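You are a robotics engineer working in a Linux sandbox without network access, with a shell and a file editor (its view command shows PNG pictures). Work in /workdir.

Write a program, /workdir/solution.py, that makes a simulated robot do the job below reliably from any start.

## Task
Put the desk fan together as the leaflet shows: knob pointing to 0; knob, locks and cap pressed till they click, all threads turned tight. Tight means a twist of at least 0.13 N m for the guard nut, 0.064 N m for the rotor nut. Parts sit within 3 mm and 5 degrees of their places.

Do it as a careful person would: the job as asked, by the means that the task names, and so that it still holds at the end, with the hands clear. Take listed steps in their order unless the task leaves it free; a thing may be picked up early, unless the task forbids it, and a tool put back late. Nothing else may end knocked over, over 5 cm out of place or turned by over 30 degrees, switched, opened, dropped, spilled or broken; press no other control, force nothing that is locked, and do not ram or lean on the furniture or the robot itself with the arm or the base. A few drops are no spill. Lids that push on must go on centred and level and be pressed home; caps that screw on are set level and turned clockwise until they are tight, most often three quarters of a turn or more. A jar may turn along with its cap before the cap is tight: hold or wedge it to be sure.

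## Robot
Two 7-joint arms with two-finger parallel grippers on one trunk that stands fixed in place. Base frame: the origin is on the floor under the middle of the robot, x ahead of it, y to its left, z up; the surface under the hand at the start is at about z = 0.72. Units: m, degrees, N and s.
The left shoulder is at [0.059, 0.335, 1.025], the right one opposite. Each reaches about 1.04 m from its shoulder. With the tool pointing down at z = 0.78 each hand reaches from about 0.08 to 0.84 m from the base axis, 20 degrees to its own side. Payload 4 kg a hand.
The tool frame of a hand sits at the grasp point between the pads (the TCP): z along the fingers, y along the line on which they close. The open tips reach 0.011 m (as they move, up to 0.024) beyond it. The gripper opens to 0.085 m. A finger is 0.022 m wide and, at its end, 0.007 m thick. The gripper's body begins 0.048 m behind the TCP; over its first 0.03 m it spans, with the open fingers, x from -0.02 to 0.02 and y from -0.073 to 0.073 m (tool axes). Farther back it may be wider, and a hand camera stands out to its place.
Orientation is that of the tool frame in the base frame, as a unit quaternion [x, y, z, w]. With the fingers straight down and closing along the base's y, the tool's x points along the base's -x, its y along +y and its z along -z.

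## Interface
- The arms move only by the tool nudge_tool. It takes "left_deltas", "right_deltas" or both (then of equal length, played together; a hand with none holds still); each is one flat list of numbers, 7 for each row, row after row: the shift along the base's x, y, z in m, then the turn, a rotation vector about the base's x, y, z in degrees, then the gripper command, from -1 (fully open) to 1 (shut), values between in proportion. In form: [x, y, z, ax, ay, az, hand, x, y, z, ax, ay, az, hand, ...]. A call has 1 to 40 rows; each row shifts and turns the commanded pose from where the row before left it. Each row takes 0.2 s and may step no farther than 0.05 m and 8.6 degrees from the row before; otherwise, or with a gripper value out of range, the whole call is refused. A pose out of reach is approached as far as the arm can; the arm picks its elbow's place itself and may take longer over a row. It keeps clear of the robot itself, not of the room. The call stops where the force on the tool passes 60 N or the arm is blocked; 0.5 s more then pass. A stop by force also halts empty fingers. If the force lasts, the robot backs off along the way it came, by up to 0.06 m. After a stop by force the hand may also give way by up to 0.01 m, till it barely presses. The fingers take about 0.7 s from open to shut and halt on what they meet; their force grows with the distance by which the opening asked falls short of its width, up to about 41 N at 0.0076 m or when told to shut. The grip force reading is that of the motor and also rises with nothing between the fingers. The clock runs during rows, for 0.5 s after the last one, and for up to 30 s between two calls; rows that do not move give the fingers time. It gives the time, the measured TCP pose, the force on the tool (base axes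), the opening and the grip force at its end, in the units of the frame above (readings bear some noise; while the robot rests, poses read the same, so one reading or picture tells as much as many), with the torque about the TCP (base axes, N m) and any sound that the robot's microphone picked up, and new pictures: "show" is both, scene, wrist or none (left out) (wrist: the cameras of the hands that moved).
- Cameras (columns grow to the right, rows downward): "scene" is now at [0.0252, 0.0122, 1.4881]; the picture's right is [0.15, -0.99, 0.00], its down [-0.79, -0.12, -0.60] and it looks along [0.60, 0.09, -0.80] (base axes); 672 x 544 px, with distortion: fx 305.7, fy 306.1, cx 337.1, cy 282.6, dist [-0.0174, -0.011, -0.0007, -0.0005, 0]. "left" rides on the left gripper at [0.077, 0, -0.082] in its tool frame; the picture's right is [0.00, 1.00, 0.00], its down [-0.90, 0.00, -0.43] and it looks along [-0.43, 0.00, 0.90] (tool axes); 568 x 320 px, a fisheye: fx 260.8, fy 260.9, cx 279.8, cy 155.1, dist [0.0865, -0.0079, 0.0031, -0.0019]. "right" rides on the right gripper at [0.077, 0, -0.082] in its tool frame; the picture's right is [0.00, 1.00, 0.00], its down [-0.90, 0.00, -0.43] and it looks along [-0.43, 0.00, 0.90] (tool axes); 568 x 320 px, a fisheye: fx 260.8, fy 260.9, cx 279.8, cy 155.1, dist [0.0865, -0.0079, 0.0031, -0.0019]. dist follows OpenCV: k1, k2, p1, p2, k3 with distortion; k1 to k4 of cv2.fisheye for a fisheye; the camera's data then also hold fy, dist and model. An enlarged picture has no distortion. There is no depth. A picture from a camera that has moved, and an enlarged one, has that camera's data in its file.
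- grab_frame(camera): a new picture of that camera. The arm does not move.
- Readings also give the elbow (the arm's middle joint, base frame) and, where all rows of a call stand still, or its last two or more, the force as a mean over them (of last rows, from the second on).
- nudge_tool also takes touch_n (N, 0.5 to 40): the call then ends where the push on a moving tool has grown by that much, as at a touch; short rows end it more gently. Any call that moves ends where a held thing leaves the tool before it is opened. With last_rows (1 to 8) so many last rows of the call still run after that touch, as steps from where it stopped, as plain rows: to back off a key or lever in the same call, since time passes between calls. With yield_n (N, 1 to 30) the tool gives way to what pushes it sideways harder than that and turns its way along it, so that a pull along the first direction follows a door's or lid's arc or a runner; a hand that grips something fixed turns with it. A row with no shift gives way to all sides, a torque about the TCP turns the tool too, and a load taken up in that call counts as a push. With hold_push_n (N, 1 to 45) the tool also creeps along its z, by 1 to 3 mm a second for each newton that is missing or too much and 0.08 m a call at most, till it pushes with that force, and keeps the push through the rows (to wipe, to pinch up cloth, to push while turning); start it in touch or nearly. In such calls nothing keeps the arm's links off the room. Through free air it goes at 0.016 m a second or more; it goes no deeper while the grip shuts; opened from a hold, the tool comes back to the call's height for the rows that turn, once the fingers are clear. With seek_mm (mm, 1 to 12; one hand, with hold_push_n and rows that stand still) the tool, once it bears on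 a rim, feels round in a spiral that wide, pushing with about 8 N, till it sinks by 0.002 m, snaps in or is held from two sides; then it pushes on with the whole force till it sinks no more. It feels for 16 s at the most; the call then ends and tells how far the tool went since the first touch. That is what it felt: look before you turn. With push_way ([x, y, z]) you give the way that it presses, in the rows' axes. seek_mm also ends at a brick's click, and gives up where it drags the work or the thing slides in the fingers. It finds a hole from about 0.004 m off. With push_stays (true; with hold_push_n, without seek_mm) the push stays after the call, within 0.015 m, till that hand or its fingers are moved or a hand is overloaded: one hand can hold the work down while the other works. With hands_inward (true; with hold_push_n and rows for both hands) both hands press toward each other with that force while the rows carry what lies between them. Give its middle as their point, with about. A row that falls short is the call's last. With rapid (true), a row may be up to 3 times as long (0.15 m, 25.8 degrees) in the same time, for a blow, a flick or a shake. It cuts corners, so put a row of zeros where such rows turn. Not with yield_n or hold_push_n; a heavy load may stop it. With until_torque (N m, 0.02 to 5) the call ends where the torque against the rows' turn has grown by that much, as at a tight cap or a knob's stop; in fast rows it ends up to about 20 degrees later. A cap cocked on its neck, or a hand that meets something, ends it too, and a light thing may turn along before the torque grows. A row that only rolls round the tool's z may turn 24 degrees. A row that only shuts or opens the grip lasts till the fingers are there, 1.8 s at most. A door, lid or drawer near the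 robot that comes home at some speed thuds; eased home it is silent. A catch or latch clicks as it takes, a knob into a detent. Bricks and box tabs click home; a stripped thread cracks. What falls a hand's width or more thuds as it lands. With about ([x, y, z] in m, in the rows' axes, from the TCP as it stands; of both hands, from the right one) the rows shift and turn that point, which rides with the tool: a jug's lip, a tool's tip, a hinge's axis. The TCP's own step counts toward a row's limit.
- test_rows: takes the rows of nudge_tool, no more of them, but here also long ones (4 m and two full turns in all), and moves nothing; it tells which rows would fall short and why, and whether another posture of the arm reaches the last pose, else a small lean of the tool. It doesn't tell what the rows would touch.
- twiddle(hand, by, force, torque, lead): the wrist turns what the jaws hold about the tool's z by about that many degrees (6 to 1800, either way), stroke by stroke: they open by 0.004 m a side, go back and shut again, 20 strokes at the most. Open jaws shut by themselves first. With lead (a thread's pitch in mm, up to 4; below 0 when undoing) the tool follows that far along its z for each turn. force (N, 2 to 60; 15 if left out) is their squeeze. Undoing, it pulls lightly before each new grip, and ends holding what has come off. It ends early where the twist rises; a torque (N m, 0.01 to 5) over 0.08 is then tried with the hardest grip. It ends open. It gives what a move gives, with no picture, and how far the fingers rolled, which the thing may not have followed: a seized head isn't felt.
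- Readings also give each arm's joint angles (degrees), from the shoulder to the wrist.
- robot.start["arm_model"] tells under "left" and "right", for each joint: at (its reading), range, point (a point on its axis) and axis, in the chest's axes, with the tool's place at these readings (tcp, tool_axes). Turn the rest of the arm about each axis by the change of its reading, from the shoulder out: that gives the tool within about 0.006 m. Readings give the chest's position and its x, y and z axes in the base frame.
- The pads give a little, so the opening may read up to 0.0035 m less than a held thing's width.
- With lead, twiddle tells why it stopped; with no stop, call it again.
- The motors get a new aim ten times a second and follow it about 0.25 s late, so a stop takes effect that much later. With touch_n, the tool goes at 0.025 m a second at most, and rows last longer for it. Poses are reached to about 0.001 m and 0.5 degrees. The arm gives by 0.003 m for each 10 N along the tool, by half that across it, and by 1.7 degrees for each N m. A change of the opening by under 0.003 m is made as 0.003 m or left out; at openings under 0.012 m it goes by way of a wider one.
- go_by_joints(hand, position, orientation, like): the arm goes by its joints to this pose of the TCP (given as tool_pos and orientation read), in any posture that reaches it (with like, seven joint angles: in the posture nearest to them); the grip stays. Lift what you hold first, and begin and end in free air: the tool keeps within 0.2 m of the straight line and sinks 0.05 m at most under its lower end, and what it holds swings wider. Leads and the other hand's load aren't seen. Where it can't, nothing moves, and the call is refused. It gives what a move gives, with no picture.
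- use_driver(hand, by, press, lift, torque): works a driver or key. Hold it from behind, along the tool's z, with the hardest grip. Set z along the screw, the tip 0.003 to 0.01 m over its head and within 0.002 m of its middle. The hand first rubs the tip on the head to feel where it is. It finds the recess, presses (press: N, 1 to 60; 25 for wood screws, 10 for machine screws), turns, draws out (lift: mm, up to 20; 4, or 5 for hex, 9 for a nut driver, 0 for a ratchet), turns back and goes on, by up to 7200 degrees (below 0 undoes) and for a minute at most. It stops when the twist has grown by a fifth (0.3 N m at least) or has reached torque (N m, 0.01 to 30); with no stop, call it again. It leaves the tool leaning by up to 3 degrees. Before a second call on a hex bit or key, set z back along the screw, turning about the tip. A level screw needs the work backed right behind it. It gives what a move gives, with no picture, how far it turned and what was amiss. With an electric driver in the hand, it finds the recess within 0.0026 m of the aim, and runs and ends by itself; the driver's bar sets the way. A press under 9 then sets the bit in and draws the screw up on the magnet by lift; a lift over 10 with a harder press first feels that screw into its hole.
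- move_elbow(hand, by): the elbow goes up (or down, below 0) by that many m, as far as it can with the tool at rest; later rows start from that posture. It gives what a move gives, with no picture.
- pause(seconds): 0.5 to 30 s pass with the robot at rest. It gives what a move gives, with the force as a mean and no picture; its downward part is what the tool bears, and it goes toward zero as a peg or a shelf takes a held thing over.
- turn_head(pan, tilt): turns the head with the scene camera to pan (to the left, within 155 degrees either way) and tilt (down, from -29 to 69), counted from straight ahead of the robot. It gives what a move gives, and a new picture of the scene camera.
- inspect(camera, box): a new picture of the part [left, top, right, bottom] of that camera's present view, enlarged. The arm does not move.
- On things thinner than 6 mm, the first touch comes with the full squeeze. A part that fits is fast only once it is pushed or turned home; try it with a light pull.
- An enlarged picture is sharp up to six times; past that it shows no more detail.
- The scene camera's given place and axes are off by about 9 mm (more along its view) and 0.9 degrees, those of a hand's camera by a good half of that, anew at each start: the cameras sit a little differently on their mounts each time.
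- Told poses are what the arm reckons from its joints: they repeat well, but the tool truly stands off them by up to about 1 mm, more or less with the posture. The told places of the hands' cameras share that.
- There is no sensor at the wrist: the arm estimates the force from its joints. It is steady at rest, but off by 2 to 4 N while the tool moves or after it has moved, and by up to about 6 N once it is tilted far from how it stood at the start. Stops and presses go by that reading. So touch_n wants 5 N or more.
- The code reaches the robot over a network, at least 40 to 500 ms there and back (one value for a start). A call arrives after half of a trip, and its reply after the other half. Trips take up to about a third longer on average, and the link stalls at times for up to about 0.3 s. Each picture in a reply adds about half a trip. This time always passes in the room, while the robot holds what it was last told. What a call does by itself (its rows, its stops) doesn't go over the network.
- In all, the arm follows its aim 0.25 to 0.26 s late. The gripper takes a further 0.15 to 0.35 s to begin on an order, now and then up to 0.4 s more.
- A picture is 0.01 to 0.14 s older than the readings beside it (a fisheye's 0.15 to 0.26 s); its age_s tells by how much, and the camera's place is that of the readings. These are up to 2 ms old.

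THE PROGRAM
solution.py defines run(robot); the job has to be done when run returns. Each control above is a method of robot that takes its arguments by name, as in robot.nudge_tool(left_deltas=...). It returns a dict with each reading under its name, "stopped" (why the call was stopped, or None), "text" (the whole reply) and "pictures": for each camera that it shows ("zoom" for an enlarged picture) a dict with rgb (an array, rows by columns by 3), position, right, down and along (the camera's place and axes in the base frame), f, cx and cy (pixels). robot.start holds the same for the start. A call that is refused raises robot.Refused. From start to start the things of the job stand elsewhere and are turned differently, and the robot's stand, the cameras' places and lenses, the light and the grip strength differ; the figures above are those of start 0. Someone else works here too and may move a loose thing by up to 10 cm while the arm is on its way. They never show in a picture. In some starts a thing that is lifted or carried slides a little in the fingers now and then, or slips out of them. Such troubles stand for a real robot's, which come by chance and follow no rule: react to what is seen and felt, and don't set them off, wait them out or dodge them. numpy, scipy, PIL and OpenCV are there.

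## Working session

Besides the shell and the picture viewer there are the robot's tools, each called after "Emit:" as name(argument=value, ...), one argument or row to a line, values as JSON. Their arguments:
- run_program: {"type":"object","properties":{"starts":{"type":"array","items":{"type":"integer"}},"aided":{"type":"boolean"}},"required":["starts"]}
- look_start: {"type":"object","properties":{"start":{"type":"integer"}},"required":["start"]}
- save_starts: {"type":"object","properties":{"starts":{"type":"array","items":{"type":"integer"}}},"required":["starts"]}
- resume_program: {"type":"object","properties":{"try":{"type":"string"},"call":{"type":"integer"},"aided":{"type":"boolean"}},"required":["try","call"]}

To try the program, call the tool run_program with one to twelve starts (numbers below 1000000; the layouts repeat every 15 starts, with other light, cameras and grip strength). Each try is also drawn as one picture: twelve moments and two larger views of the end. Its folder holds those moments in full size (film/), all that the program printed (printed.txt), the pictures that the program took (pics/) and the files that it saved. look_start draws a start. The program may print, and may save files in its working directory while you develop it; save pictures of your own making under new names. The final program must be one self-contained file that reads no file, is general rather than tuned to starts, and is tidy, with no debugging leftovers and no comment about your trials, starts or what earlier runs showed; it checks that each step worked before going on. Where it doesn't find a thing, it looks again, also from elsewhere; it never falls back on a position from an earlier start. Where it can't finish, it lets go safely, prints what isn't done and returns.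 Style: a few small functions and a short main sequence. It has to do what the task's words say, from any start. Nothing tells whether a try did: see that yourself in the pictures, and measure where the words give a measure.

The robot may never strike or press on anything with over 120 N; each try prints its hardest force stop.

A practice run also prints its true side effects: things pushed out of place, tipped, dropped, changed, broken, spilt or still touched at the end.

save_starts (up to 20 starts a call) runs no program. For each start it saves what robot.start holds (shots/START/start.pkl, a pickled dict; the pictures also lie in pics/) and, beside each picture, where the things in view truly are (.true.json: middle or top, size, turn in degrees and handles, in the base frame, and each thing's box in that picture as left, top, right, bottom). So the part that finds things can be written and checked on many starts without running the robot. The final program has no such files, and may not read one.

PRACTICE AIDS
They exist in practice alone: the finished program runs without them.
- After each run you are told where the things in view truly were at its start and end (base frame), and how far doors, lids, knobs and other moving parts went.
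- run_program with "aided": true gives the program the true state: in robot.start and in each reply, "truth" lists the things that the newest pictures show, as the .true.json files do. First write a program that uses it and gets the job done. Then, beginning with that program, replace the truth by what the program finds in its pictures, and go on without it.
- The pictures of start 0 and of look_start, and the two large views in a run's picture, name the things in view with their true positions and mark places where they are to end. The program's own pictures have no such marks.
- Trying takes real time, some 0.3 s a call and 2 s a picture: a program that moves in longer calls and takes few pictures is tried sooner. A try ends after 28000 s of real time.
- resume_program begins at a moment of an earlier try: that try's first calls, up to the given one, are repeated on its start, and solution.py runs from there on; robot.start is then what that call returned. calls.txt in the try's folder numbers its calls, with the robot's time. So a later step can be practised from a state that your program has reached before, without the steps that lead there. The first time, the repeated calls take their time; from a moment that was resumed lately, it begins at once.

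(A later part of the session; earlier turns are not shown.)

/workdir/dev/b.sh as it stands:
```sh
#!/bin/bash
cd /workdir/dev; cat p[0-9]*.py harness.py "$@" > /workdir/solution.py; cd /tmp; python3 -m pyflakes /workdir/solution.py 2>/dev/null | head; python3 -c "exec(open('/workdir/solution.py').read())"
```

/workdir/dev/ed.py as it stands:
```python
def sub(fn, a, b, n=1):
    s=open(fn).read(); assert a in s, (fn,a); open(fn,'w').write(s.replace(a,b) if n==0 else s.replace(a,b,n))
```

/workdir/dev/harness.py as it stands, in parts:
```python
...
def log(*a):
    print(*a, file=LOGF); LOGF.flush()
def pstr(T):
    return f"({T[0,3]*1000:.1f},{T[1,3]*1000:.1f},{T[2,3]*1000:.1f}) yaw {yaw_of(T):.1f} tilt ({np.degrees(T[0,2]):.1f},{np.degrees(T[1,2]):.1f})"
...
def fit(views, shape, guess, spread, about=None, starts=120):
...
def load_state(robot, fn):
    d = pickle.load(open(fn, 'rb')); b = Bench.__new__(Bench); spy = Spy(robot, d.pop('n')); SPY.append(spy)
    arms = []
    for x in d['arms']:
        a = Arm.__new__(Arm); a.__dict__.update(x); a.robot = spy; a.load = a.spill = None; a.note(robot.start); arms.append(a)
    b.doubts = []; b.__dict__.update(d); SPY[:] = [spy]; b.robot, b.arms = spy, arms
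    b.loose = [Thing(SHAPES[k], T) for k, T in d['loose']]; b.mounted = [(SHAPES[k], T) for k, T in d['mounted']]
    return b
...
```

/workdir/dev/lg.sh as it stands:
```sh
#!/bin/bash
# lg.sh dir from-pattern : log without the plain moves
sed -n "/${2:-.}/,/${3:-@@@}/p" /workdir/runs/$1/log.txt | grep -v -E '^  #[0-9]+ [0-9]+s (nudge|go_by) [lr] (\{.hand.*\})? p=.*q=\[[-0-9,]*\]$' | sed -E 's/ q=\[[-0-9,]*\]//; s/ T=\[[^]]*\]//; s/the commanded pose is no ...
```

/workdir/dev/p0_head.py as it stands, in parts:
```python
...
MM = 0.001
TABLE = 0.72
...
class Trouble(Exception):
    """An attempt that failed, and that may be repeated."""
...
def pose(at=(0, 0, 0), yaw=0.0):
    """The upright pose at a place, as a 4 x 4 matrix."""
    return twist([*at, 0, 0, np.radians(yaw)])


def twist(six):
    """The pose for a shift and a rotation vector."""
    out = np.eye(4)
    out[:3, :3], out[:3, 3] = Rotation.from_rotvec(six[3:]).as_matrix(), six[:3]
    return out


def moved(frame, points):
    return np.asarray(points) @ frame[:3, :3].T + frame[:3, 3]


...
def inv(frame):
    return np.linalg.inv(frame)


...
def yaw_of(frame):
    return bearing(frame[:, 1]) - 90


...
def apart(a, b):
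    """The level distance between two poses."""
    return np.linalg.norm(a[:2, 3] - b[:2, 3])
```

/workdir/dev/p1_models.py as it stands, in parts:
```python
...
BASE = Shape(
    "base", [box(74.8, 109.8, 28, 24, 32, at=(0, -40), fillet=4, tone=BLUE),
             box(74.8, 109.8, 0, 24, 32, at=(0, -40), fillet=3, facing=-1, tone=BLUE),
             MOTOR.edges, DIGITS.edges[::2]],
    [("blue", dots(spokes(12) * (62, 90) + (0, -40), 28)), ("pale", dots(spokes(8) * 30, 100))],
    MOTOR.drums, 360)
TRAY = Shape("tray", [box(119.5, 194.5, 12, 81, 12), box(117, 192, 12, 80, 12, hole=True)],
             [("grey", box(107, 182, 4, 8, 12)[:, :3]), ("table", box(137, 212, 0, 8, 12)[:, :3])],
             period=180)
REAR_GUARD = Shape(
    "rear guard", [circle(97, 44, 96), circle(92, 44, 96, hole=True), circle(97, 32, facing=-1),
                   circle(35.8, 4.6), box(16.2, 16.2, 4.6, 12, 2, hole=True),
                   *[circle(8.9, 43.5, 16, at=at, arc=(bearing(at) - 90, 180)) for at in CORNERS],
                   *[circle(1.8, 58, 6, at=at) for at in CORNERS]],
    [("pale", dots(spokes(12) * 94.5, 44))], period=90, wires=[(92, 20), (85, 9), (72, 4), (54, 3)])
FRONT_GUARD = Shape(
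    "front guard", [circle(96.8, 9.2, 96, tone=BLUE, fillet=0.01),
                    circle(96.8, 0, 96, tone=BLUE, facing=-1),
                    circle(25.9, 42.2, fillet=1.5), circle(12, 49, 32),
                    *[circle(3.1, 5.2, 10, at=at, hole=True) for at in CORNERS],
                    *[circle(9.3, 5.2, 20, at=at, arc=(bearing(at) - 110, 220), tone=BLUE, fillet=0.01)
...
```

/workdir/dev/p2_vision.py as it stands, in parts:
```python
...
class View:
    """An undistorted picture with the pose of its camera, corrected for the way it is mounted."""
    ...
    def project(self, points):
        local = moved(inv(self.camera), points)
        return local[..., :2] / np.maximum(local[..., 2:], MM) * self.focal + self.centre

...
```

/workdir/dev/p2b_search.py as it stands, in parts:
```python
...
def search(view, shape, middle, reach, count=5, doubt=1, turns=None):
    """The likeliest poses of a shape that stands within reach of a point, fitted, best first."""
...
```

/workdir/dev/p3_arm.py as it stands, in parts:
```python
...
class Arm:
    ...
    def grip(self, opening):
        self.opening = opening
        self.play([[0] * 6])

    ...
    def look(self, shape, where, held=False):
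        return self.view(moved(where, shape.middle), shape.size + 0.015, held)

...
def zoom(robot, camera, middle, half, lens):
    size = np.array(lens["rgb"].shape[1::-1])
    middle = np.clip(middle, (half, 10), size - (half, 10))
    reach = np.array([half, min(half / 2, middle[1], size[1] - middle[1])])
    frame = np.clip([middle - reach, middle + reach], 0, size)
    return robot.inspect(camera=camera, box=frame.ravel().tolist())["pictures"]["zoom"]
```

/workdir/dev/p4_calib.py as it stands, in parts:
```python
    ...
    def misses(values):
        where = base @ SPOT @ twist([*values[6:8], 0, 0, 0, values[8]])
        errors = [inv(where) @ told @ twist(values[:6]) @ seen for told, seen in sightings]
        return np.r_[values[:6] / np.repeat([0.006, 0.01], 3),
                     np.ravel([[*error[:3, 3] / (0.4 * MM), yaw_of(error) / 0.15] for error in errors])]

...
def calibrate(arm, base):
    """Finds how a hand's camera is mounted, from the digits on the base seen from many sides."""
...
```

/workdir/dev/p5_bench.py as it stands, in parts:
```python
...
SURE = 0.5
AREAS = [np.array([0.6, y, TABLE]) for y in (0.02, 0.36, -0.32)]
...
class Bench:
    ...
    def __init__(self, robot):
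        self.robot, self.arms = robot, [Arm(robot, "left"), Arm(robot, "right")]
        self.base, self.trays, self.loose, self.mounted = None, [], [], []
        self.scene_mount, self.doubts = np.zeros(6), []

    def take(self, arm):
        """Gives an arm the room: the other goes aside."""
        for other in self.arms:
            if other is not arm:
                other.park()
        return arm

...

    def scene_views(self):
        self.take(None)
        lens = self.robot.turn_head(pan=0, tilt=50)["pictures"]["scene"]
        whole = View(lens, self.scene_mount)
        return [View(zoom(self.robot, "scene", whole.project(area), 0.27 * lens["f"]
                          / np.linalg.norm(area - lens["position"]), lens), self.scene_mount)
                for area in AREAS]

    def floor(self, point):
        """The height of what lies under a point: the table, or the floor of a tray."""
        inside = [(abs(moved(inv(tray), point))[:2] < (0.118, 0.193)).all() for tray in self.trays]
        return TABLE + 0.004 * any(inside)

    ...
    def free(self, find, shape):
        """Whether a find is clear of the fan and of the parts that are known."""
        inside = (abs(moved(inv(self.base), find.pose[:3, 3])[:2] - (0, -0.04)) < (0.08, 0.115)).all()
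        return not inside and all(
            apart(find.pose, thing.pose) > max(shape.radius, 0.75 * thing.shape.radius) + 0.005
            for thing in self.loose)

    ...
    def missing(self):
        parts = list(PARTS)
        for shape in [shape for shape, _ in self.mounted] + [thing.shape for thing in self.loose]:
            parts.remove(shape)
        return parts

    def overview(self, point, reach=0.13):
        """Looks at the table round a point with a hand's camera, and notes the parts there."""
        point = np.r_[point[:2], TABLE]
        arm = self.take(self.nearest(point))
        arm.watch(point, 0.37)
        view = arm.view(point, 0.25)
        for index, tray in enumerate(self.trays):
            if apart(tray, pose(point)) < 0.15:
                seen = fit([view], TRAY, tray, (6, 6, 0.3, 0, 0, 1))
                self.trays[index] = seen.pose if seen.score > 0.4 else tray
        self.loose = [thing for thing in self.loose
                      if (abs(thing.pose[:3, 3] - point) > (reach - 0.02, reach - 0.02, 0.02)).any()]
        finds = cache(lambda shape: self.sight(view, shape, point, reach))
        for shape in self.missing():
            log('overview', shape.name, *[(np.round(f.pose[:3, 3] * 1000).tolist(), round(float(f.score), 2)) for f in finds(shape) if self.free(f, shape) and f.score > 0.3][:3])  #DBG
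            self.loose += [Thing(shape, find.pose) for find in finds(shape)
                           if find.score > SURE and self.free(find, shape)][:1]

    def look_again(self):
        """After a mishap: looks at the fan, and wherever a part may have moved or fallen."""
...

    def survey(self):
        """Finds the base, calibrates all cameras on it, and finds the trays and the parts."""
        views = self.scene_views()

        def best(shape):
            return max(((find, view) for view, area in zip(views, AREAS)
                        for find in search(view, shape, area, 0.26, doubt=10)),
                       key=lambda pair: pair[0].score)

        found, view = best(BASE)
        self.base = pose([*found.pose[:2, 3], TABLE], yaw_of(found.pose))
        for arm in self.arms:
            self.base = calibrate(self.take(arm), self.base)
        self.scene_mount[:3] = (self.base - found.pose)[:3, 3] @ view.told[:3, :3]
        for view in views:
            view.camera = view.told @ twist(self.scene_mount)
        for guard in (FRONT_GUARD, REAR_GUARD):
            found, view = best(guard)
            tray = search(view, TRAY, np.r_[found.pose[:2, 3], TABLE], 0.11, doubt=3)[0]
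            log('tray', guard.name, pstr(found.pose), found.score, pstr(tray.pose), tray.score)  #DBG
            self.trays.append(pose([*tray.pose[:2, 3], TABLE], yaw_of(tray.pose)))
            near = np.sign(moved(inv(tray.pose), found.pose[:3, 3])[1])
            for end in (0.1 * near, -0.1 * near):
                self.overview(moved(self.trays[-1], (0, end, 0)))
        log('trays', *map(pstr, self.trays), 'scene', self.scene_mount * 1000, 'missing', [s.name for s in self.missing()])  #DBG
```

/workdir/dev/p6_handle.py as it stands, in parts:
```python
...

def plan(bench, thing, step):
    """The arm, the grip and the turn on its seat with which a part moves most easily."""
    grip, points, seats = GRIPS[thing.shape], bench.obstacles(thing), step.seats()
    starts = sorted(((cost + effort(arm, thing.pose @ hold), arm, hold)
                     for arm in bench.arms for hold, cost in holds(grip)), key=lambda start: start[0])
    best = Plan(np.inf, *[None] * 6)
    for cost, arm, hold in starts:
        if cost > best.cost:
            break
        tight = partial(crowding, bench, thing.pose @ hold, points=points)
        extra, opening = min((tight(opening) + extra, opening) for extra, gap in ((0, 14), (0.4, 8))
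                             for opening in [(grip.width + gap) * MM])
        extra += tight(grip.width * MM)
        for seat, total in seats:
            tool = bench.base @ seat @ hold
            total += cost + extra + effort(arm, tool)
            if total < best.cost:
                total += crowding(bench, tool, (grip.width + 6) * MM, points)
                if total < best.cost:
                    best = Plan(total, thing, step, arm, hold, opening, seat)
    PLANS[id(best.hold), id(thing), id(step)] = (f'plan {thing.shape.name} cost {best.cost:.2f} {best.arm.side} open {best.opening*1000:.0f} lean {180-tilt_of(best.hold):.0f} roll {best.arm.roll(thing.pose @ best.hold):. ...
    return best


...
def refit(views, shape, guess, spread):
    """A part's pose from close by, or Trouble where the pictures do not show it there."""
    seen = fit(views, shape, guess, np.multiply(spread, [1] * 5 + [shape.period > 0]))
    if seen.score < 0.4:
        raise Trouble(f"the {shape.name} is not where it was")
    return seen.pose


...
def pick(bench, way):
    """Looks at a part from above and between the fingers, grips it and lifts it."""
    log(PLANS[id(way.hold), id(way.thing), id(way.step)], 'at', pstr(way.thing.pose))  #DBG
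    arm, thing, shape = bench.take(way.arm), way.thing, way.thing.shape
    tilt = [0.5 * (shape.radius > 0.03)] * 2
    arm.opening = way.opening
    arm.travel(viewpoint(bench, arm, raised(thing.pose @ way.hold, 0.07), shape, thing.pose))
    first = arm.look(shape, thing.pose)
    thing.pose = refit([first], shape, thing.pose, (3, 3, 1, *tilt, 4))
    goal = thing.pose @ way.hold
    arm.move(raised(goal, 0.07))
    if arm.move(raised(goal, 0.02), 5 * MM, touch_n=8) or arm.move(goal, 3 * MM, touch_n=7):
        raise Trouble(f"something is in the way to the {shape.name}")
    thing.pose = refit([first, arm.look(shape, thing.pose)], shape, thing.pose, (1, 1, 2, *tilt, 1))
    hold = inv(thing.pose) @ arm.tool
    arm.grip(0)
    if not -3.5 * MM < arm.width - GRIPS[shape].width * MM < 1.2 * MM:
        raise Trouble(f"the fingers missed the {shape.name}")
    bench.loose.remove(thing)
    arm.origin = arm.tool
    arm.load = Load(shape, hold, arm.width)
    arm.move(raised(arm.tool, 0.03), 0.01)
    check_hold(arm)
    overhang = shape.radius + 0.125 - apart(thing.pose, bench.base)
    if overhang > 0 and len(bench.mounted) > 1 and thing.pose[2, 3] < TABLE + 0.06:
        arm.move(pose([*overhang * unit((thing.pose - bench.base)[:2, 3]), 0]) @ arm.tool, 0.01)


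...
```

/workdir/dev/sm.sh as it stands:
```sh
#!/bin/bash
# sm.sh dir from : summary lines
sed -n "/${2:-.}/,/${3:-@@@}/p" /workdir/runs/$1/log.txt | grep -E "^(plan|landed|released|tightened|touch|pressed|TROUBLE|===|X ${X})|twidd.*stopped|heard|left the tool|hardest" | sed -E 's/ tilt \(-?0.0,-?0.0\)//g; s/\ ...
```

View /tmp/m.png

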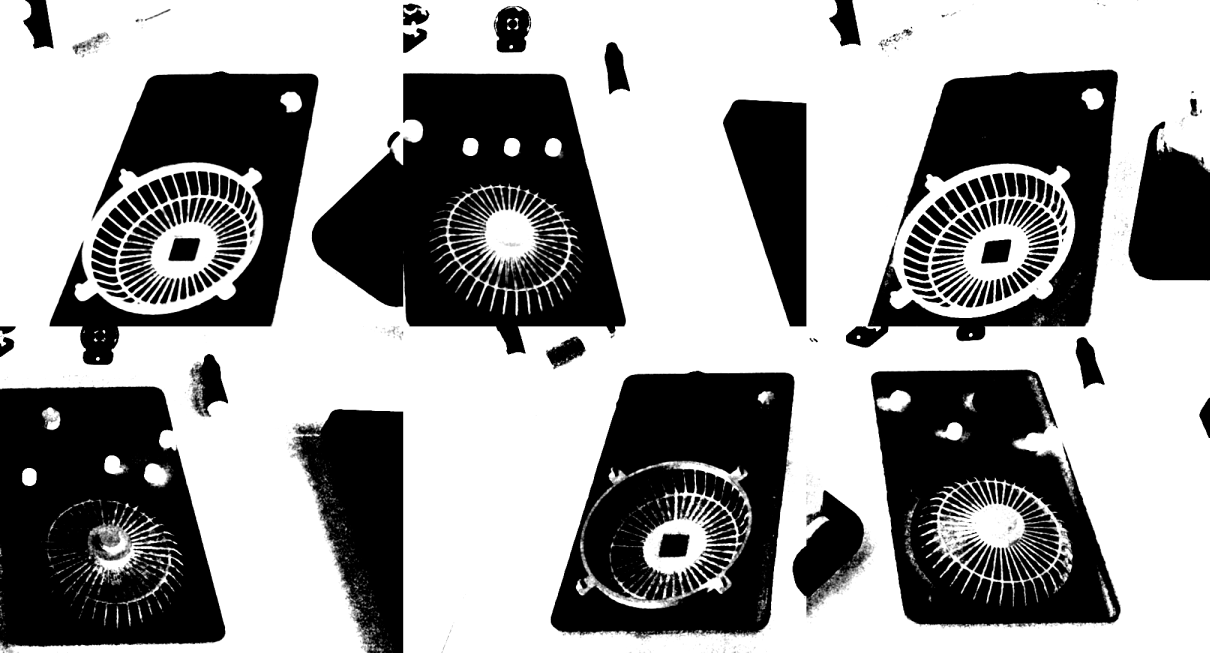

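```bash
cd /workdir/dev; W=200 ./lg.sh 023_start102 "=== s4" "=== s6" | grep -v "^fit.*frontguard" | sed -E 's/ tilt \(-?0.0,-?0.0\)//g' | head -48;  grep -E "^  #(23[3-7]|28[5-7]) " /workdir/runs/023_start102/log.txt | sed -E 's/ T=\[[^]]*\]//' | cut -c1-150
```

```text
=== s4 call 226 t=748
plan front guard cost 0.00 left open 66 lean 10 roll 1 2 strain 0.00 0.00 room 57.2 16.1 seat yaw -90 at (552.4,-169.8,724.1) yaw 0.1
  #231 758s nudge l {'touch_n': 8} p=[549.9,-168.5,796.3] h=-44.7 F=[-1.0,0.0,0.3] w=66.3 g=0.0
  #232 760s nudge l {'touch_n': 7} p=[549.8,-167.4,777.4] h=-45.2 F=[-0.4,-2.1,-1.4] w=66.3 g=0.0
  #237 766s nudge l  p=[549.6,-167.6,901.8] h=-45.1 F=[-2.5,-0.4,-1.4] w=4.4 g=2.1 stopped in row 6 (left hand): the held thing left the tool; 
TROUBLE the part slipped out of the fingers
fit f0241_03_rearguard 0.74 (553.7,81.9,819.7) yaw -69.6 moved [-0.4, -0.1, -0.3] 0.1
fan rear guard (553.7,81.9,819.6) yaw -69.6 0.74
fit f0245_04_tray 0.89 (640.0,-169.9,720.0) yaw -270.0 moved [-0.3, 0.2, 0.0] -0.0
overview front guard ([552.0, -169.0, 724.0], 0.91)
fit f0247_05_tray 0.88 (640.2,-169.9,720.0) yaw -269.9 moved [0.2, -0.1, -0.0] 0.0
overview front guard ([552.0, -169.0, 724.0], 0.91)
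plan front guard cost 0.00 left open 66 lean 10 roll 0 3 strain 0.00 0.00 room 55.3 16.1 seat yaw -90 at (552.3,-168.8,724.0) yaw -0.4
  #254 800s nudge l {'touch_n': 8} p=[550.1,-166.8,797.1] h=-45.6 F=[-1.7,-1.0,-1.2] w=65.9 g=0.1
  #255 802s nudge l {'touch_n': 7} p=[550.1,-166.5,776.9] h=-45.6 F=[-2.6,-1.6,-0.6] w=65.9 g=0.1
fit f0264_13_rearguard 0.81 (554.1,81.9,820.0) yaw -69.4 moved [0.5, -0.0, -0.0] 0.2
  #266 819s nudge l {'touch_n': 6} p=[550.1,84.0,937.3] h=-24.2 F=[-1.4,0.1,-1.0] w=50.7 g=46.1
  #268 821s nudge l {'touch_n': 6} p=[550.0,83.5,933.8] h=-24.2 F=[-1.0,-1.0,-1.3] w=50.7 g=46.6
  #269 824s nudge l {'touch_n': 6} p=[550.6,82.9,917.6] h=-24.5 F=[-2.4,-0.3,1.9] w=50.7 g=46.1 stopped in row 11 (left hand): the force on the tool changed by as much as was asked; the commanded pose
landed front guard (0, 0) 0.1 off [ 0.3 -0.6]
released front guard (0.1,-0.6,0.2) yaw -0.1 tilt (0.1,-0.1)
TRUE (' fan base', [0.591, 0.096], 0.72, 111.0, 0) ('fan guard', [0.553, 0.082], 0.864, -70.0, 0)
fan front guard (554.1,81.7,864.4) yaw 20.5 0.79
TRUE (' fan base', [0.591, 0.096], 0.72, 111.0, 0) ('fan guard', [0.553, 0.082], 0.864, -70.0, 0)
=== s5 call 277 t=830
plan lock cost 0.31 right open 30 lean 20 roll 7 -69 strain 0.00 0.11 room 6.4 3.5 seat yaw -150 at (759.2,-167.8,724.0) yaw 0.0
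fit f0282_20_lock 0.78 (759.1,-167.9,724.1) yaw 0.0 moved [-0.1, -0.1, 0.1] 0.0
  #284 867s nudge r {'touch_n': 8} p=[751.1,-171.1,775.7] h=20.0 F=[-1.2,-0.8,0.2] w=29.6 g=0.1
  #285 869s nudge r {'touch_n': 7} p=[751.4,-170.9,754.0] h=20.0 F=[-0.6,-1.2,0.2] w=29.6 g=0.0
fit f0286_21_lock 0.42 (759.1,-167.9,724.2) yaw 0.0 moved [0.0, -0.0, 0.1] 0.0
TROUBLE the fingers missed the lock
fan front guard (554.2,81.8,864.5) yaw 20.5 0.81
fit f0297_23_tray 0.94 (639.9,-169.5,720.0) yaw -269.9 moved [-0.3, 0.4, 0.0] 0.0
overview cap ([731.0, -213.0, 724.0], 0.76)
overview lock ([724.0, -274.0, 724.0], 0.9) ([737.0, -134.0, 724.0], 0.8) ([737.0, -87.0, 724.0], 0.73)
overview lock ([737.0, -134.0, 724.0], 0.8) ([737.0, -87.0, 724.0], 0.73) ([671.0, -148.0, 724.0], 0.59)
overview lock ([737.0, -87.0, 724.0], 0.73) ([671.0, -148.0, 724.0], 0.59)
overview lock ([671.0, -148.0, 724.0], 0.59)
plan lock cost 0.31 right open 30 lean 20 roll 4 -69 strain 0.00 0.11 room 13.3 3.5 seat yaw -150 at (736.7,-134.1,724.0) yaw 0.0
fit f0300_24_lock 0.81 (737.2,-134.9,724.1) yaw 0.0 moved [0.5, -0.8, 0.1] 0.0
  #302 928s nudge r {'touch_n': 8} p=[729.9,-138.5,776.2] h=19.6 F=[1.5,-1.1,0.7] w=30.0 g=0.2
  #303 930s nudge r {'touch_n': 7} p=[729.1,-137.0,755.0] h=20.0 F=[0.0,-1.8,0.7] w=30.0 g=0.0
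fit f0304_25_lock 0.84 (737.2,-135.0,724.0) yaw 0.0 moved [-0.0, -0.1, -0.1] 0.0
fit f0307_26_lock 0.80 (736.3,-134.9,754.5) yaw 0.0 tilt (-0.0,-0.1) moved [-0.2, -0.1, -0.0] 0.0
fit f0307_27_lock 0.82 (736.2,-135.0,753.8) yaw 0.0 tilt (-0.3,-0.2) moved [-0.3, -0.2, -0.6] 0.0
fit f0311_28_lock 0.76 (439.1,133.3,888.7) yaw -39.4 tilt (-0.3,-0.1) moved [0.7, 0.2, -0.1] -0.0
fit f0311_29_lock 0.82 (438.9,133.5,887.7) yaw -39.4 tilt (-0.0,-0.2) moved [0.5, 0.4, -1.0] -0.0
fit f0311_30_lock 0.83 (438.9,133.5,887.7) yaw -39.4 tilt (-0.0,-0.2) moved [-0.0, 0.0, -0.1] 0.0
  #234 762s nudge l  p=[549.5,-167.2,777.9] h=-45.2 F=[-2.0,-1.8,0.4] w=50.3 g=46.5 q=[40,61,-12,57,13,52,-7]
  #235 764s nudge l  p=[549.8,-167.7,807.9] h=-45.2 F=[-2.3,-0.2,-1.7] w=50.3 g=46.3 q=[40,59,-12,56,13,56,-7]
  #237 766s nudge l  p=[549.6,-167.6,901.8] h=-45.1 F=[-2.5,-0.4,-1.4] w=4.4 g=2.1 q=[40,54,-13,49,11,68,-6] stopped in row 6 (left hand): the held th
  #285 869s nudge r {'touch_n': 7} p=[751.4,-170.9,754.0] h=20.0 F=[-0.6,-1.2,0.2] w=29.6 g=0.0 q=[5,60,-14,70,16,32,-2]
  #287 871s nudge r  p=[751.5,-170.8,754.3] h=20.0 F=[-0.7,-1.0,0.1] w=0.0 g=37.6 q=[5,60,-14,70,16,32,-2]
```

```bash
cd /workdir/dev; for s in 101 102; do W=130 ./sm.sh 023_start$s | grep -v "^===\|heard: snap\|^touch" ; grep -h "until_torque" ../runs/023_start$s/log.txt | sed -E 's/ q=\[[-0-9,]*\]//' | cut -c1-330; done
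```

```text
plan knob cost 0.26 right open 42 lean 20 roll 48 -54 room 6.6 3.6 seat yaw 0 at (725.3,-185.2,724.0) yaw -70.3
landed knob (0, 0) 0.9 off [ 0.1 -0.3]
released knob (0.2,0.2,0.8) yaw -0.3 tilt (0.1,0.1)
pressed knob [-0.   0.3 -1.4] [-2. -1. 26.] N clicks 1
plan rear guard cost 0.01 left open 20 lean 0 roll -4 -17 room 94.7 51.8 seat yaw 90 at (503.5,269.7,724.0) yaw 0.1
landed rear guard (0, 0) 1.1 off [-0.8  0.2]
released rear guard (-0.8,-0.6,0.3) yaw -0.5 tilt (-0.4,-0.0)
plan guard nut cost 0.17 left open 61 lean 0 roll -61 7 room 7.4 4.1 seat yaw -180 at (656.8,181.3,724.0) yaw -0.2
landed guard nut (0, 0) 8.8 off [0.1 0.2]
released guard nut (0.2,0.3,8.7) yaw 0.1 tilt (-0.2,0.7)
  #170 484s twidd r   501.0 strokes: 5 stopped: the twist at the wrist rose to the torque asked for
tightened (0.2,0.6,0.3) yaw -8.2 tilt (0.2,0.3)
plan rotor cost 0.08 left open 56 lean 20 roll 18 -39 room 35.1 13.9 seat yaw 90 at (701.7,304.5,724.2) yaw 45.1
landed rotor (0, 0) -0.0 off [-0.7  0.5]
released rotor (-0.9,-0.2,-0.2) yaw 0.6 tilt (-0.6,0.3)
plan rotor nut cost 0.53 left open 42 lean 20 roll -33 7 room 4.8 3.7 seat yaw -210 at (731.8,181.2,724.0) yaw -0.0
landed rotor nut (0, 0) 5.5 off [-0.3 -0.1]
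released rotor nut (-0.2,0.2,5.3) yaw 0.2 tilt (-0.2,0.3)
  #245 770s twidd r   502.0 strokes: 5 stopped: the twist at the wrist rose to the torque asked for
tightened (0.5,0.1,-0.6) yaw -0.3 tilt (0.2,0.0)
plan front guard cost 0.01 right open 66 lean 10 roll -8 9 room 67.3 16.1 seat yaw -180 at (503.6,-269.4,724.1) yaw -0.0
landed front guard (0, 0) -0.1 off [-0.4  0.6]
released front guard (0.3,0.8,0.2) yaw 0.3 tilt (-0.1,-0.2)
plan lock cost 0.23 right open 30 lean 20 roll -29 65 room 4.6 4.5 seat yaw -105 at (651.3,-350.1,724.0) yaw 0.0
landed lock (0, 0) 1.3 off [0.5 0.1]
released lock (-0.1,-0.5,1.3) yaw -0.0 tilt (-0.4,0.4)
pressed lock [-0.1  0.6 -1.8] [-1. -0. 18.] N clicks 1
plan lock cost 0.50 right open 30 lean 20 roll -8 46 room 21.0 4.1 seat yaw -135 at (671.5,-250.5,724.0) yaw 0.0
landed lock (0, 0) 1.3 off [0.3 0.4]
released lock (0.4,-0.2,1.5) yaw -0.3 tilt (-0.4,0.1)
pressed lock [-0.1 -0.3 -1.8] [-2. -1. 26.] N clicks 1
plan lock cost 0.85 right open 30 lean 30 roll -77 -34 room 4.5 5.1 seat yaw -135 at (660.8,-377.7,724.0) yaw -0.0
landed lock (0, 0) 2.3 off [0.2 0. ]
released lock (0.1,-0.3,2.4) yaw -0.4 tilt (-0.2,0.2)
pressed lock [-0.  -0.8 -2.7] [-2. -2. 22.] N clicks 1
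plan lock cost 1.04 right open 30 lean 10 roll -83 -30 room 4.5 3.8 seat yaw -135 at (582.0,-401.9,720.1) yaw 0.0
landed lock (0, 0) 0.8 off [0.2 0.2]
released lock (0.2,-0.1,1.2) yaw 0.2 tilt (-0.2,0.4)
pressed lock [-0.5  0.1 -1.6] [-1. -0. 21.] N clicks 1
plan cap cost 0.35 right open 56 lean 10 roll -2 -6 room 24.0 3.1 seat yaw -195 at (726.0,-309.1,724.0) yaw -0.0
landed cap (0, 0) 0.7 off [-0.2 -0. ]
released cap (-0.4,0.1,0.5) yaw 0.1 tilt (0.2,0.1)
pressed cap [ 0.5  0.1 -0.5] [-2. -1. 16.] N clicks 1
  #172 487s nudge r {'hold_push_n': 12,'until_torque': 0.25} p=[513.9,-21.5,852.0] h=-99.7 F=[-1.4,2.7,1.2] T=[-0.43,-0.24,0.14] w=46.4 g=41.5 stopped in row 5 (right hand): the torque grew by the amount asked; the commanded pose is now the measured one
  #247 774s nudge r {'hold_push_n': 12,'until_torque': 0.25} p=[513.8,-22.0,895.0] h=-91.6 F=[1.4,1.2,-0.6] T=[-0.13,0.22,0.02] w=27.2 g=41.9 stopped in row 6 (right hand): the torque grew by the amount asked; the commanded pose is now the measured one
plan knob cost 0.23 right open 42 lean 20 roll 37 6 room 3.4 3.7 seat yaw 0 at (692.9,-77.5,724.0) yaw -230.9
landed knob (0, 0) 0.5 off [ 0.2 -0.1]
released knob (-0.2,-0.2,0.6) yaw 1.5 tilt (-0.2,0.2)
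pressed knob [ 1.2 -1.  -1.9] [-1.  1. 20.] N clicks 1
plan rear guard cost 0.04 left open 20 lean 0 roll 6 -31 room 55.9 51.7 seat yaw -180 at (531.2,375.1,723.9) yaw -0.5
landed rear guard (0, 0) 0.5 off [-0.2 -0.2]
released rear guard (0.4,-0.1,-0.3) yaw -0.5 tilt (0.2,-0.1)
plan guard nut cost 0.25 left open 61 lean 0 roll -71 5 room 7.3 4.1 seat yaw -60 at (683.4,285.3,724.0) yaw -0.5
landed guard nut (0, 0) 7.9 off [-0.2  0.2]
released guard nut (-0.1,0.4,8.1) yaw -0.1 tilt (0.0,0.1)
  #148 457s twidd l   502.0 strokes: 5 stopped: the twist at the wrist rose to the torque asked for
tightened (0.2,2.2,-0.4) yaw -8.3 tilt (-0.1,0.5)
plan rotor cost 0.02 left open 56 lean 20 roll 8 17 room 35.1 13.9 seat yaw -90 at (729.6,407.9,724.1) yaw 44.4
landed rotor (0, 0) -0.1 off [0.3 0.1]
released rotor (0.3,-0.0,-0.3) yaw 0.2 tilt (-0.4,0.2)
plan rotor nut cost 0.56 left open 42 lean 20 roll -42 -13 room 4.7 3.7 seat yaw -105 at (758.4,284.5,724.0) yaw -0.3
landed rotor nut (0, 0) 5.3 off [-0.2 -0.2]
released rotor nut (-0.4,-0.2,5.5) yaw -0.1 tilt (0.3,-0.2)
  #218 735s twidd l   502.0 strokes: 5 stopped: the twist at the wrist rose to the torque asked for
tightened (-1.0,-0.2,-1.6) yaw -0.2 tilt (-0.6,-0.1)
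plan front guard cost 0.00 left open 66 lean 10 roll 1 2 room 57.2 16.1 seat yaw -90 at (552.4,-169.8,724.1) yaw 0.1
  #237 766s nudge l   stopped in row 6 (left hand): the held thing left the tool; the commanded pose is now the measured one
TROUBLE the part slipped out of the fingers
plan front guard cost 0.00 left open 66 lean 10 roll 0 3 room 55.3 16.1 seat yaw -90 at (552.3,-168.8,724.0) yaw -0.4
landed front guard (0, 0) 0.1 off [ 0.3 -0.6]
released front guard (0.1,-0.6,0.2) yaw -0.1 tilt (0.1,-0.1)
plan lock cost 0.31 right open 30 lean 20 roll 7 -69 room 6.4 3.5 seat yaw -150 at (759.2,-167.8,724.0) yaw 0.0
TROUBLE the fingers missed the lock
plan lock cost 0.31 right open 30 lean 20 roll 4 -69 room 13.3 3.5 seat yaw -150 at (736.7,-134.1,724.0) yaw 0.0
landed lock (0, 0) 0.5 off [ 0.3 -0.1]
released lock (0.1,0.0,0.8) yaw -0.0 tilt (-0.3,-0.3)
pressed lock [-0.6 -1.  -1.4] [-1. -2. 20.] N clicks 1
plan lock cost 0.51 left open 30 lean 20 roll 8 2 room 11.8 4.1 seat yaw -105 at (670.7,-148.1,724.0) yaw 0.0
landed lock (0, 0) 0.7 off [0.4 0.5]
released lock (0.5,0.3,1.1) yaw 0.0 tilt (-0.5,-0.1)
pressed lock [-0.8  0.3 -1.9] [-1.  2. 24.] N clicks 1
plan lock cost 0.63 right open 30 lean 20 roll 10 22 room 6.6 4.1 seat yaw -75 at (736.7,-87.2,724.0) yaw 0.0
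landed lock (0, 0) 0.6 off [0.4 0.1]
released lock (0.3,-0.2,1.2) yaw 0.1 tilt (-0.2,-0.2)
pressed lock [-0.5 -0.2 -2. ] [-1. -0. 16.] N clicks 1
plan lock cost 0.78 right open 30 lean 30 roll -76 5 room 3.9 3.9 seat yaw 0 at (723.7,-274.4,724.0) yaw -0.0
landed lock (0, 0) 1.5 off [0.4 0.6]
released lock (0.4,-0.6,1.7) yaw -0.1 tilt (0.0,0.1)
pressed lock [ 0.1 -0.  -2.4] [-3. -2. 18.] N clicks 1
plan cap cost 0.35 right open 56 lean 10 roll 5 -5 room 22.0 3.1 seat yaw -90 at (730.8,-212.9,724.0) yaw -0.0
landed cap (0, 0) 0.2 off [-0.1 -0.1]
released cap (-0.1,-0.0,0.3) yaw -0.1 tilt (0.4,0.1)
pressed cap [-0.3 -0.  -0.2] [-2. -1. 25.] N clicks 1
  #150 461s nudge l {'hold_push_n': 12,'until_torque': 0.25} p=[553.4,81.3,853.0] h=-150.5 F=[-2.2,-0.5,3.1] T=[0.17,0.0,0.08] w=46.4 g=46.3 stopped in row 3 (left hand): the torque grew by the amount asked; the commanded pose is now the measured one
  #220 740s nudge l {'hold_push_n': 12,'until_torque': 0.25} p=[554.1,82.0,899.3] h=-158.7 F=[-1.1,-0.7,-0.4] T=[0.04,-0.27,-0.02] w=27.2 g=46.8 stopped in row 11 (left hand): the torque grew by the amount asked; the commanded pose is now the measured one
```

```bash
cd /workdir/runs; grep -H "^tightened" 017_*/log.txt 023_*/log.txt | cut -c1-90; grep -hE "^  #(16[6-9]|17[0-3]|24[3-8]) " 023_start101/log.txt | sed -E 's/ q=\[[-0-9,]*\]//; s/.hand.: .right.,//' | cut -c1-260
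```

```text
017_start13/log.txt:tightened (-0.7,-0.2,-0.1) yaw -6.8 tilt (-0.2,-0.1)
017_start13/log.txt:tightened (-0.3,-0.2,-1.1) yaw 5.7 tilt (-0.1,-0.3)
017_start20/log.txt:tightened (-1.2,-0.8,-0.0) yaw -7.9 tilt (-0.4,-0.2)
017_start20/log.txt:tightened (-1.0,0.8,-1.9) yaw 4.2 tilt (-0.8,0.1)
017_start3/log.txt:tightened (0.1,-0.8,-0.2) yaw -7.2 tilt (-0.0,-0.0)
017_start3/log.txt:tightened (-0.2,-0.5,-1.3) yaw 4.5 tilt (-0.2,-0.3)
017_start7/log.txt:tightened (-0.7,-0.2,0.3) yaw -6.0 tilt (-0.1,0.0)
017_start7/log.txt:tightened (0.5,-0.5,-0.4) yaw 7.7 tilt (0.2,-0.2)
023_start101/log.txt:tightened (0.2,0.6,0.3) yaw -8.2 tilt (0.2,0.3)
023_start101/log.txt:tightened (0.5,0.1,-0.6) yaw -0.3 tilt (0.2,0.0)
023_start102/log.txt:tightened (0.2,2.2,-0.4) yaw -8.3 tilt (-0.1,0.5)
023_start102/log.txt:tightened (-1.0,-0.2,-1.6) yaw -0.2 tilt (-0.6,-0.1)
023_start106/log.txt:tightened (-0.9,-0.5,0.3) yaw -7.1 tilt (-0.4,0.1)
023_start106/log.txt:tightened (0.3,0.7,0.0) yaw 0.3 tilt (0.3,0.3)
  #166 298s nudge r {'touch_n': 7} p=[514.7,-21.7,858.4] h=34.6 F=[0.6,1.9,-1.4] T=[-0.26,0.12,0.1] w=58.8 g=0.0
  #167 299s nudge r  p=[513.7,-21.7,858.7] h=34.6 F=[0.7,1.6,-1.6] T=[-0.18,0.21,0.04] w=58.8 g=0.1
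  #168 366s twidd r {'by': 1440,'torque': 0.19,'lead': 1.5} p=[514.1,-21.7,855.6] h=-156.5 F=[0.6,0.7,-1.2] T=[-0.17,0.09,-0.04] w=70.0 g=0.0 fingers rolled: 910.0 strokes: 6
  #169 428s twidd r {'by': 1440,'torque': 0.19,'lead': 1.5} p=[513.4,-22.4,853.9] h=-156.6 F=[0.0,2.3,-0.1] T=[-0.17,0.03,0.08] w=69.6 g=0.1 fingers rolled: 720.0 strokes: 5
  #170 484s twidd r {'by': 1440,'torque': 0.19,'lead': 1.5} p=[514.2,-21.5,852.3] h=-96.9 F=[0.4,1.3,-1.1] T=[-0.24,0.09,-0.07] w=68.4 g=0.0 fingers rolled: 501.0 strokes: 5 stopped: the twist at the wrist rose to the torque asked for
  #171 486s nudge r  p=[514.0,-21.5,852.3] h=-96.9 F=[0.2,1.6,-1.2] T=[-0.15,-0.27,-0.35] w=46.4 g=41.3
  #172 487s nudge r {'hold_push_n': 12,'until_torque': 0.25} p=[513.9,-21.5,852.0] h=-99.7 F=[-1.4,2.7,1.2] T=[-0.43,-0.24,0.14] w=46.4 g=41.5 stopped in row 5 (right hand): the torque grew by the amount asked; the commanded pose is now the measured one
  #173 488s nudge r  p=[513.9,-21.5,852.1] h=-99.7 F=[0.8,2.7,-0.4] T=[-0.32,0.05,-0.04] w=57.6 g=0.1
  #243 656s twidd r {'by': 1440,'torque': 0.1,'lead': 1.0} p=[513.4,-22.5,898.5] h=-156.0 F=[1.0,1.1,-0.7] T=[-0.06,0.24,-0.04] w=41.2 g=0.1 fingers rolled: 910.0 strokes: 6
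  #244 716s twidd r {'by': 1440,'torque': 0.1,'lead': 1.0} p=[513.7,-22.3,896.9] h=-156.1 F=[1.1,0.3,-1.9] T=[-0.04,0.17,0.04] w=41.2 g=0.1 fingers rolled: 720.0 strokes: 5
  #245 770s twidd r {'by': 1440,'torque': 0.1,'lead': 1.0} p=[513.8,-21.8,895.1] h=-87.1 F=[0.6,1.3,-1.0] T=[-0.08,0.11,-0.03] w=41.2 g=0.0 fingers rolled: 502.0 strokes: 5 stopped: the twist at the wrist rose to the torque asked for
  #246 771s nudge r  p=[513.8,-21.8,895.1] h=-87.1 F=[0.7,1.2,-0.8] T=[-0.05,0.16,-0.04] w=27.2 g=41.8
  #247 774s nudge r {'hold_push_n': 12,'until_torque': 0.25} p=[513.8,-22.0,895.0] h=-91.6 F=[1.4,1.2,-0.6] T=[-0.13,0.22,0.02] w=27.2 g=41.9 stopped in row 6 (right hand): the torque grew by the amount asked; the commanded pose is now the measured one
  #248 775s nudge r  p=[513.7,-22.0,895.0] h=-91.6 F=[1.3,1.4,-1.0] T=[-0.14,0.2,0.0] w=38.4 g=0.1
```

```bash
cd /workdir/dev; python3 - <<'E'
from ed import sub
f='p5_bench.py'
s=open(f).read()
i=s.index("    def scene_views(self):"); j=s.index("    def floor(")
s=s[:i]+'''    def scene_views(self, points=AREAS, radius=0.27):
        """Enlarged pictures of the head's camera, with both hands out of its way."""
        self.take(None)
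        lens = self.robot.turn_head(pan=0, tilt=50)["pictures"]["scene"]
        whole = View(lens, self.scene_mount)
        return [View(zoom(self.robot, "scene", whole.project(point), radius * lens["f"]
                          / np.linalg.norm(point - lens["position"]), lens), self.scene_mount)
                for point in points]

'''+s[j:]
i=s.index("    def survey(self):")
s=s[:i]+'''    def survey(self):
        """Finds the base, calibrates all cameras on it, and finds the trays and the parts."""
        views = self.scene_views()

        def best(shape):
            return max(((find, view) for view, area in zip(views, AREAS)
                        for find in search(view, shape, area, 0.26, doubt=10)),
                       key=lambda pair: pair[0].score)

        found, view = best(BASE)
        self.base = pose([*found.pose[:2, 3], TABLE], yaw_of(found.pose))
        for arm in self.arms:
            self.base = calibrate(self.take(arm), self.base)
        self.scene_mount[:3] = (self.base - found.pose)[:3, 3] @ view.told[:3, :3]
        for view in views:
            view.camera = view.told @ twist(self.scene_mount)
        guards = [np.r_[best(guard)[0].pose[:2, 3], TABLE] for guard in (FRONT_GUARD, REAR_GUARD)]
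        for guard, view in zip(guards, self.scene_views(guards, 0.4)):
            tray = search(view, TRAY, guard, 0.12, 8, doubt=3, turns=range(0, 180, 2))[0]
            log('tray', guard, pstr(tray.pose), tray.score)  #DBG
            self.trays.append(pose([*tray.pose[:2, 3], TABLE], yaw_of(tray.pose)))
            near = np.sign(moved(inv(tray.pose), guard)[1])
            ends = [self.overview(moved(self.trays[-1], (0, end * near, 0))) for end in (0.1, -0.1)]
            self.trays[-1] = fit(ends, TRAY, self.trays[-1], (5, 5, 0.3, 0, 0, 1)).pose
        log('trays', *map(pstr, self.trays), 'scene', self.scene_mount * 1000, 'missing', [s.name for s in self.missing()])  #DBG
'''
s=s.replace("(6, 6, 0.3, 0, 0, 1))\n                self.trays[index]","(9, 9, 0.3, 0, 0, 1))\n                self.trays[index]")
s=s.replace('''                           if find.score > SURE and self.free(find, shape)][:1]
''','''                           if find.score > SURE and self.free(find, shape)][:1]
        return view
''')
s=s.replace("self.scene_mount, self.doubts = np.zeros(6), []","self.scene_mount, self.doubts, self.misses = np.zeros(6), [], []")
open(f,'w').write(s)
sub('harness.py',"b.doubts = [];","b.doubts = []; b.misses = [];")
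f='p6_handle.py'
sub(f,'''def plan(bench''','''def jinx(bench, tool):
    """The cost of a grip that is like those that have failed."""
    return sum(2 * (apart(tool, miss) < 0.03 and abs(tool[:3, 1] @ miss[:3, 1]) > 0.94)
               for miss in bench.misses)


def plan(bench''')
sub(f,'''        extra += tight(grip.width * MM)
''','''        extra += tight(grip.width * MM) + jinx(bench, thing.pose @ hold)
''')
sub(f,'''        raise Trouble(f"something is in the way to the {shape.name}")
    thing.pose = refit([first, arm.look(shape, thing.pose)], shape, thing.pose, (1, 1, 2, *tilt, 1))
''','''        bench.misses.append(goal)
        raise Trouble(f"something is in the way to the {shape.name}")
    second = arm.look(shape, thing.pose)
    for views in ([second], [first, second]):
        thing.pose = refit(views, shape, thing.pose, (1, 1, 2, *tilt, 1))
''')
sub(f,'''        raise Trouble(f"the fingers missed''','''        bench.misses.append(goal)
        raise Trouble(f"the fingers missed''')
E
./b.sh
```

```text
(no output)
```

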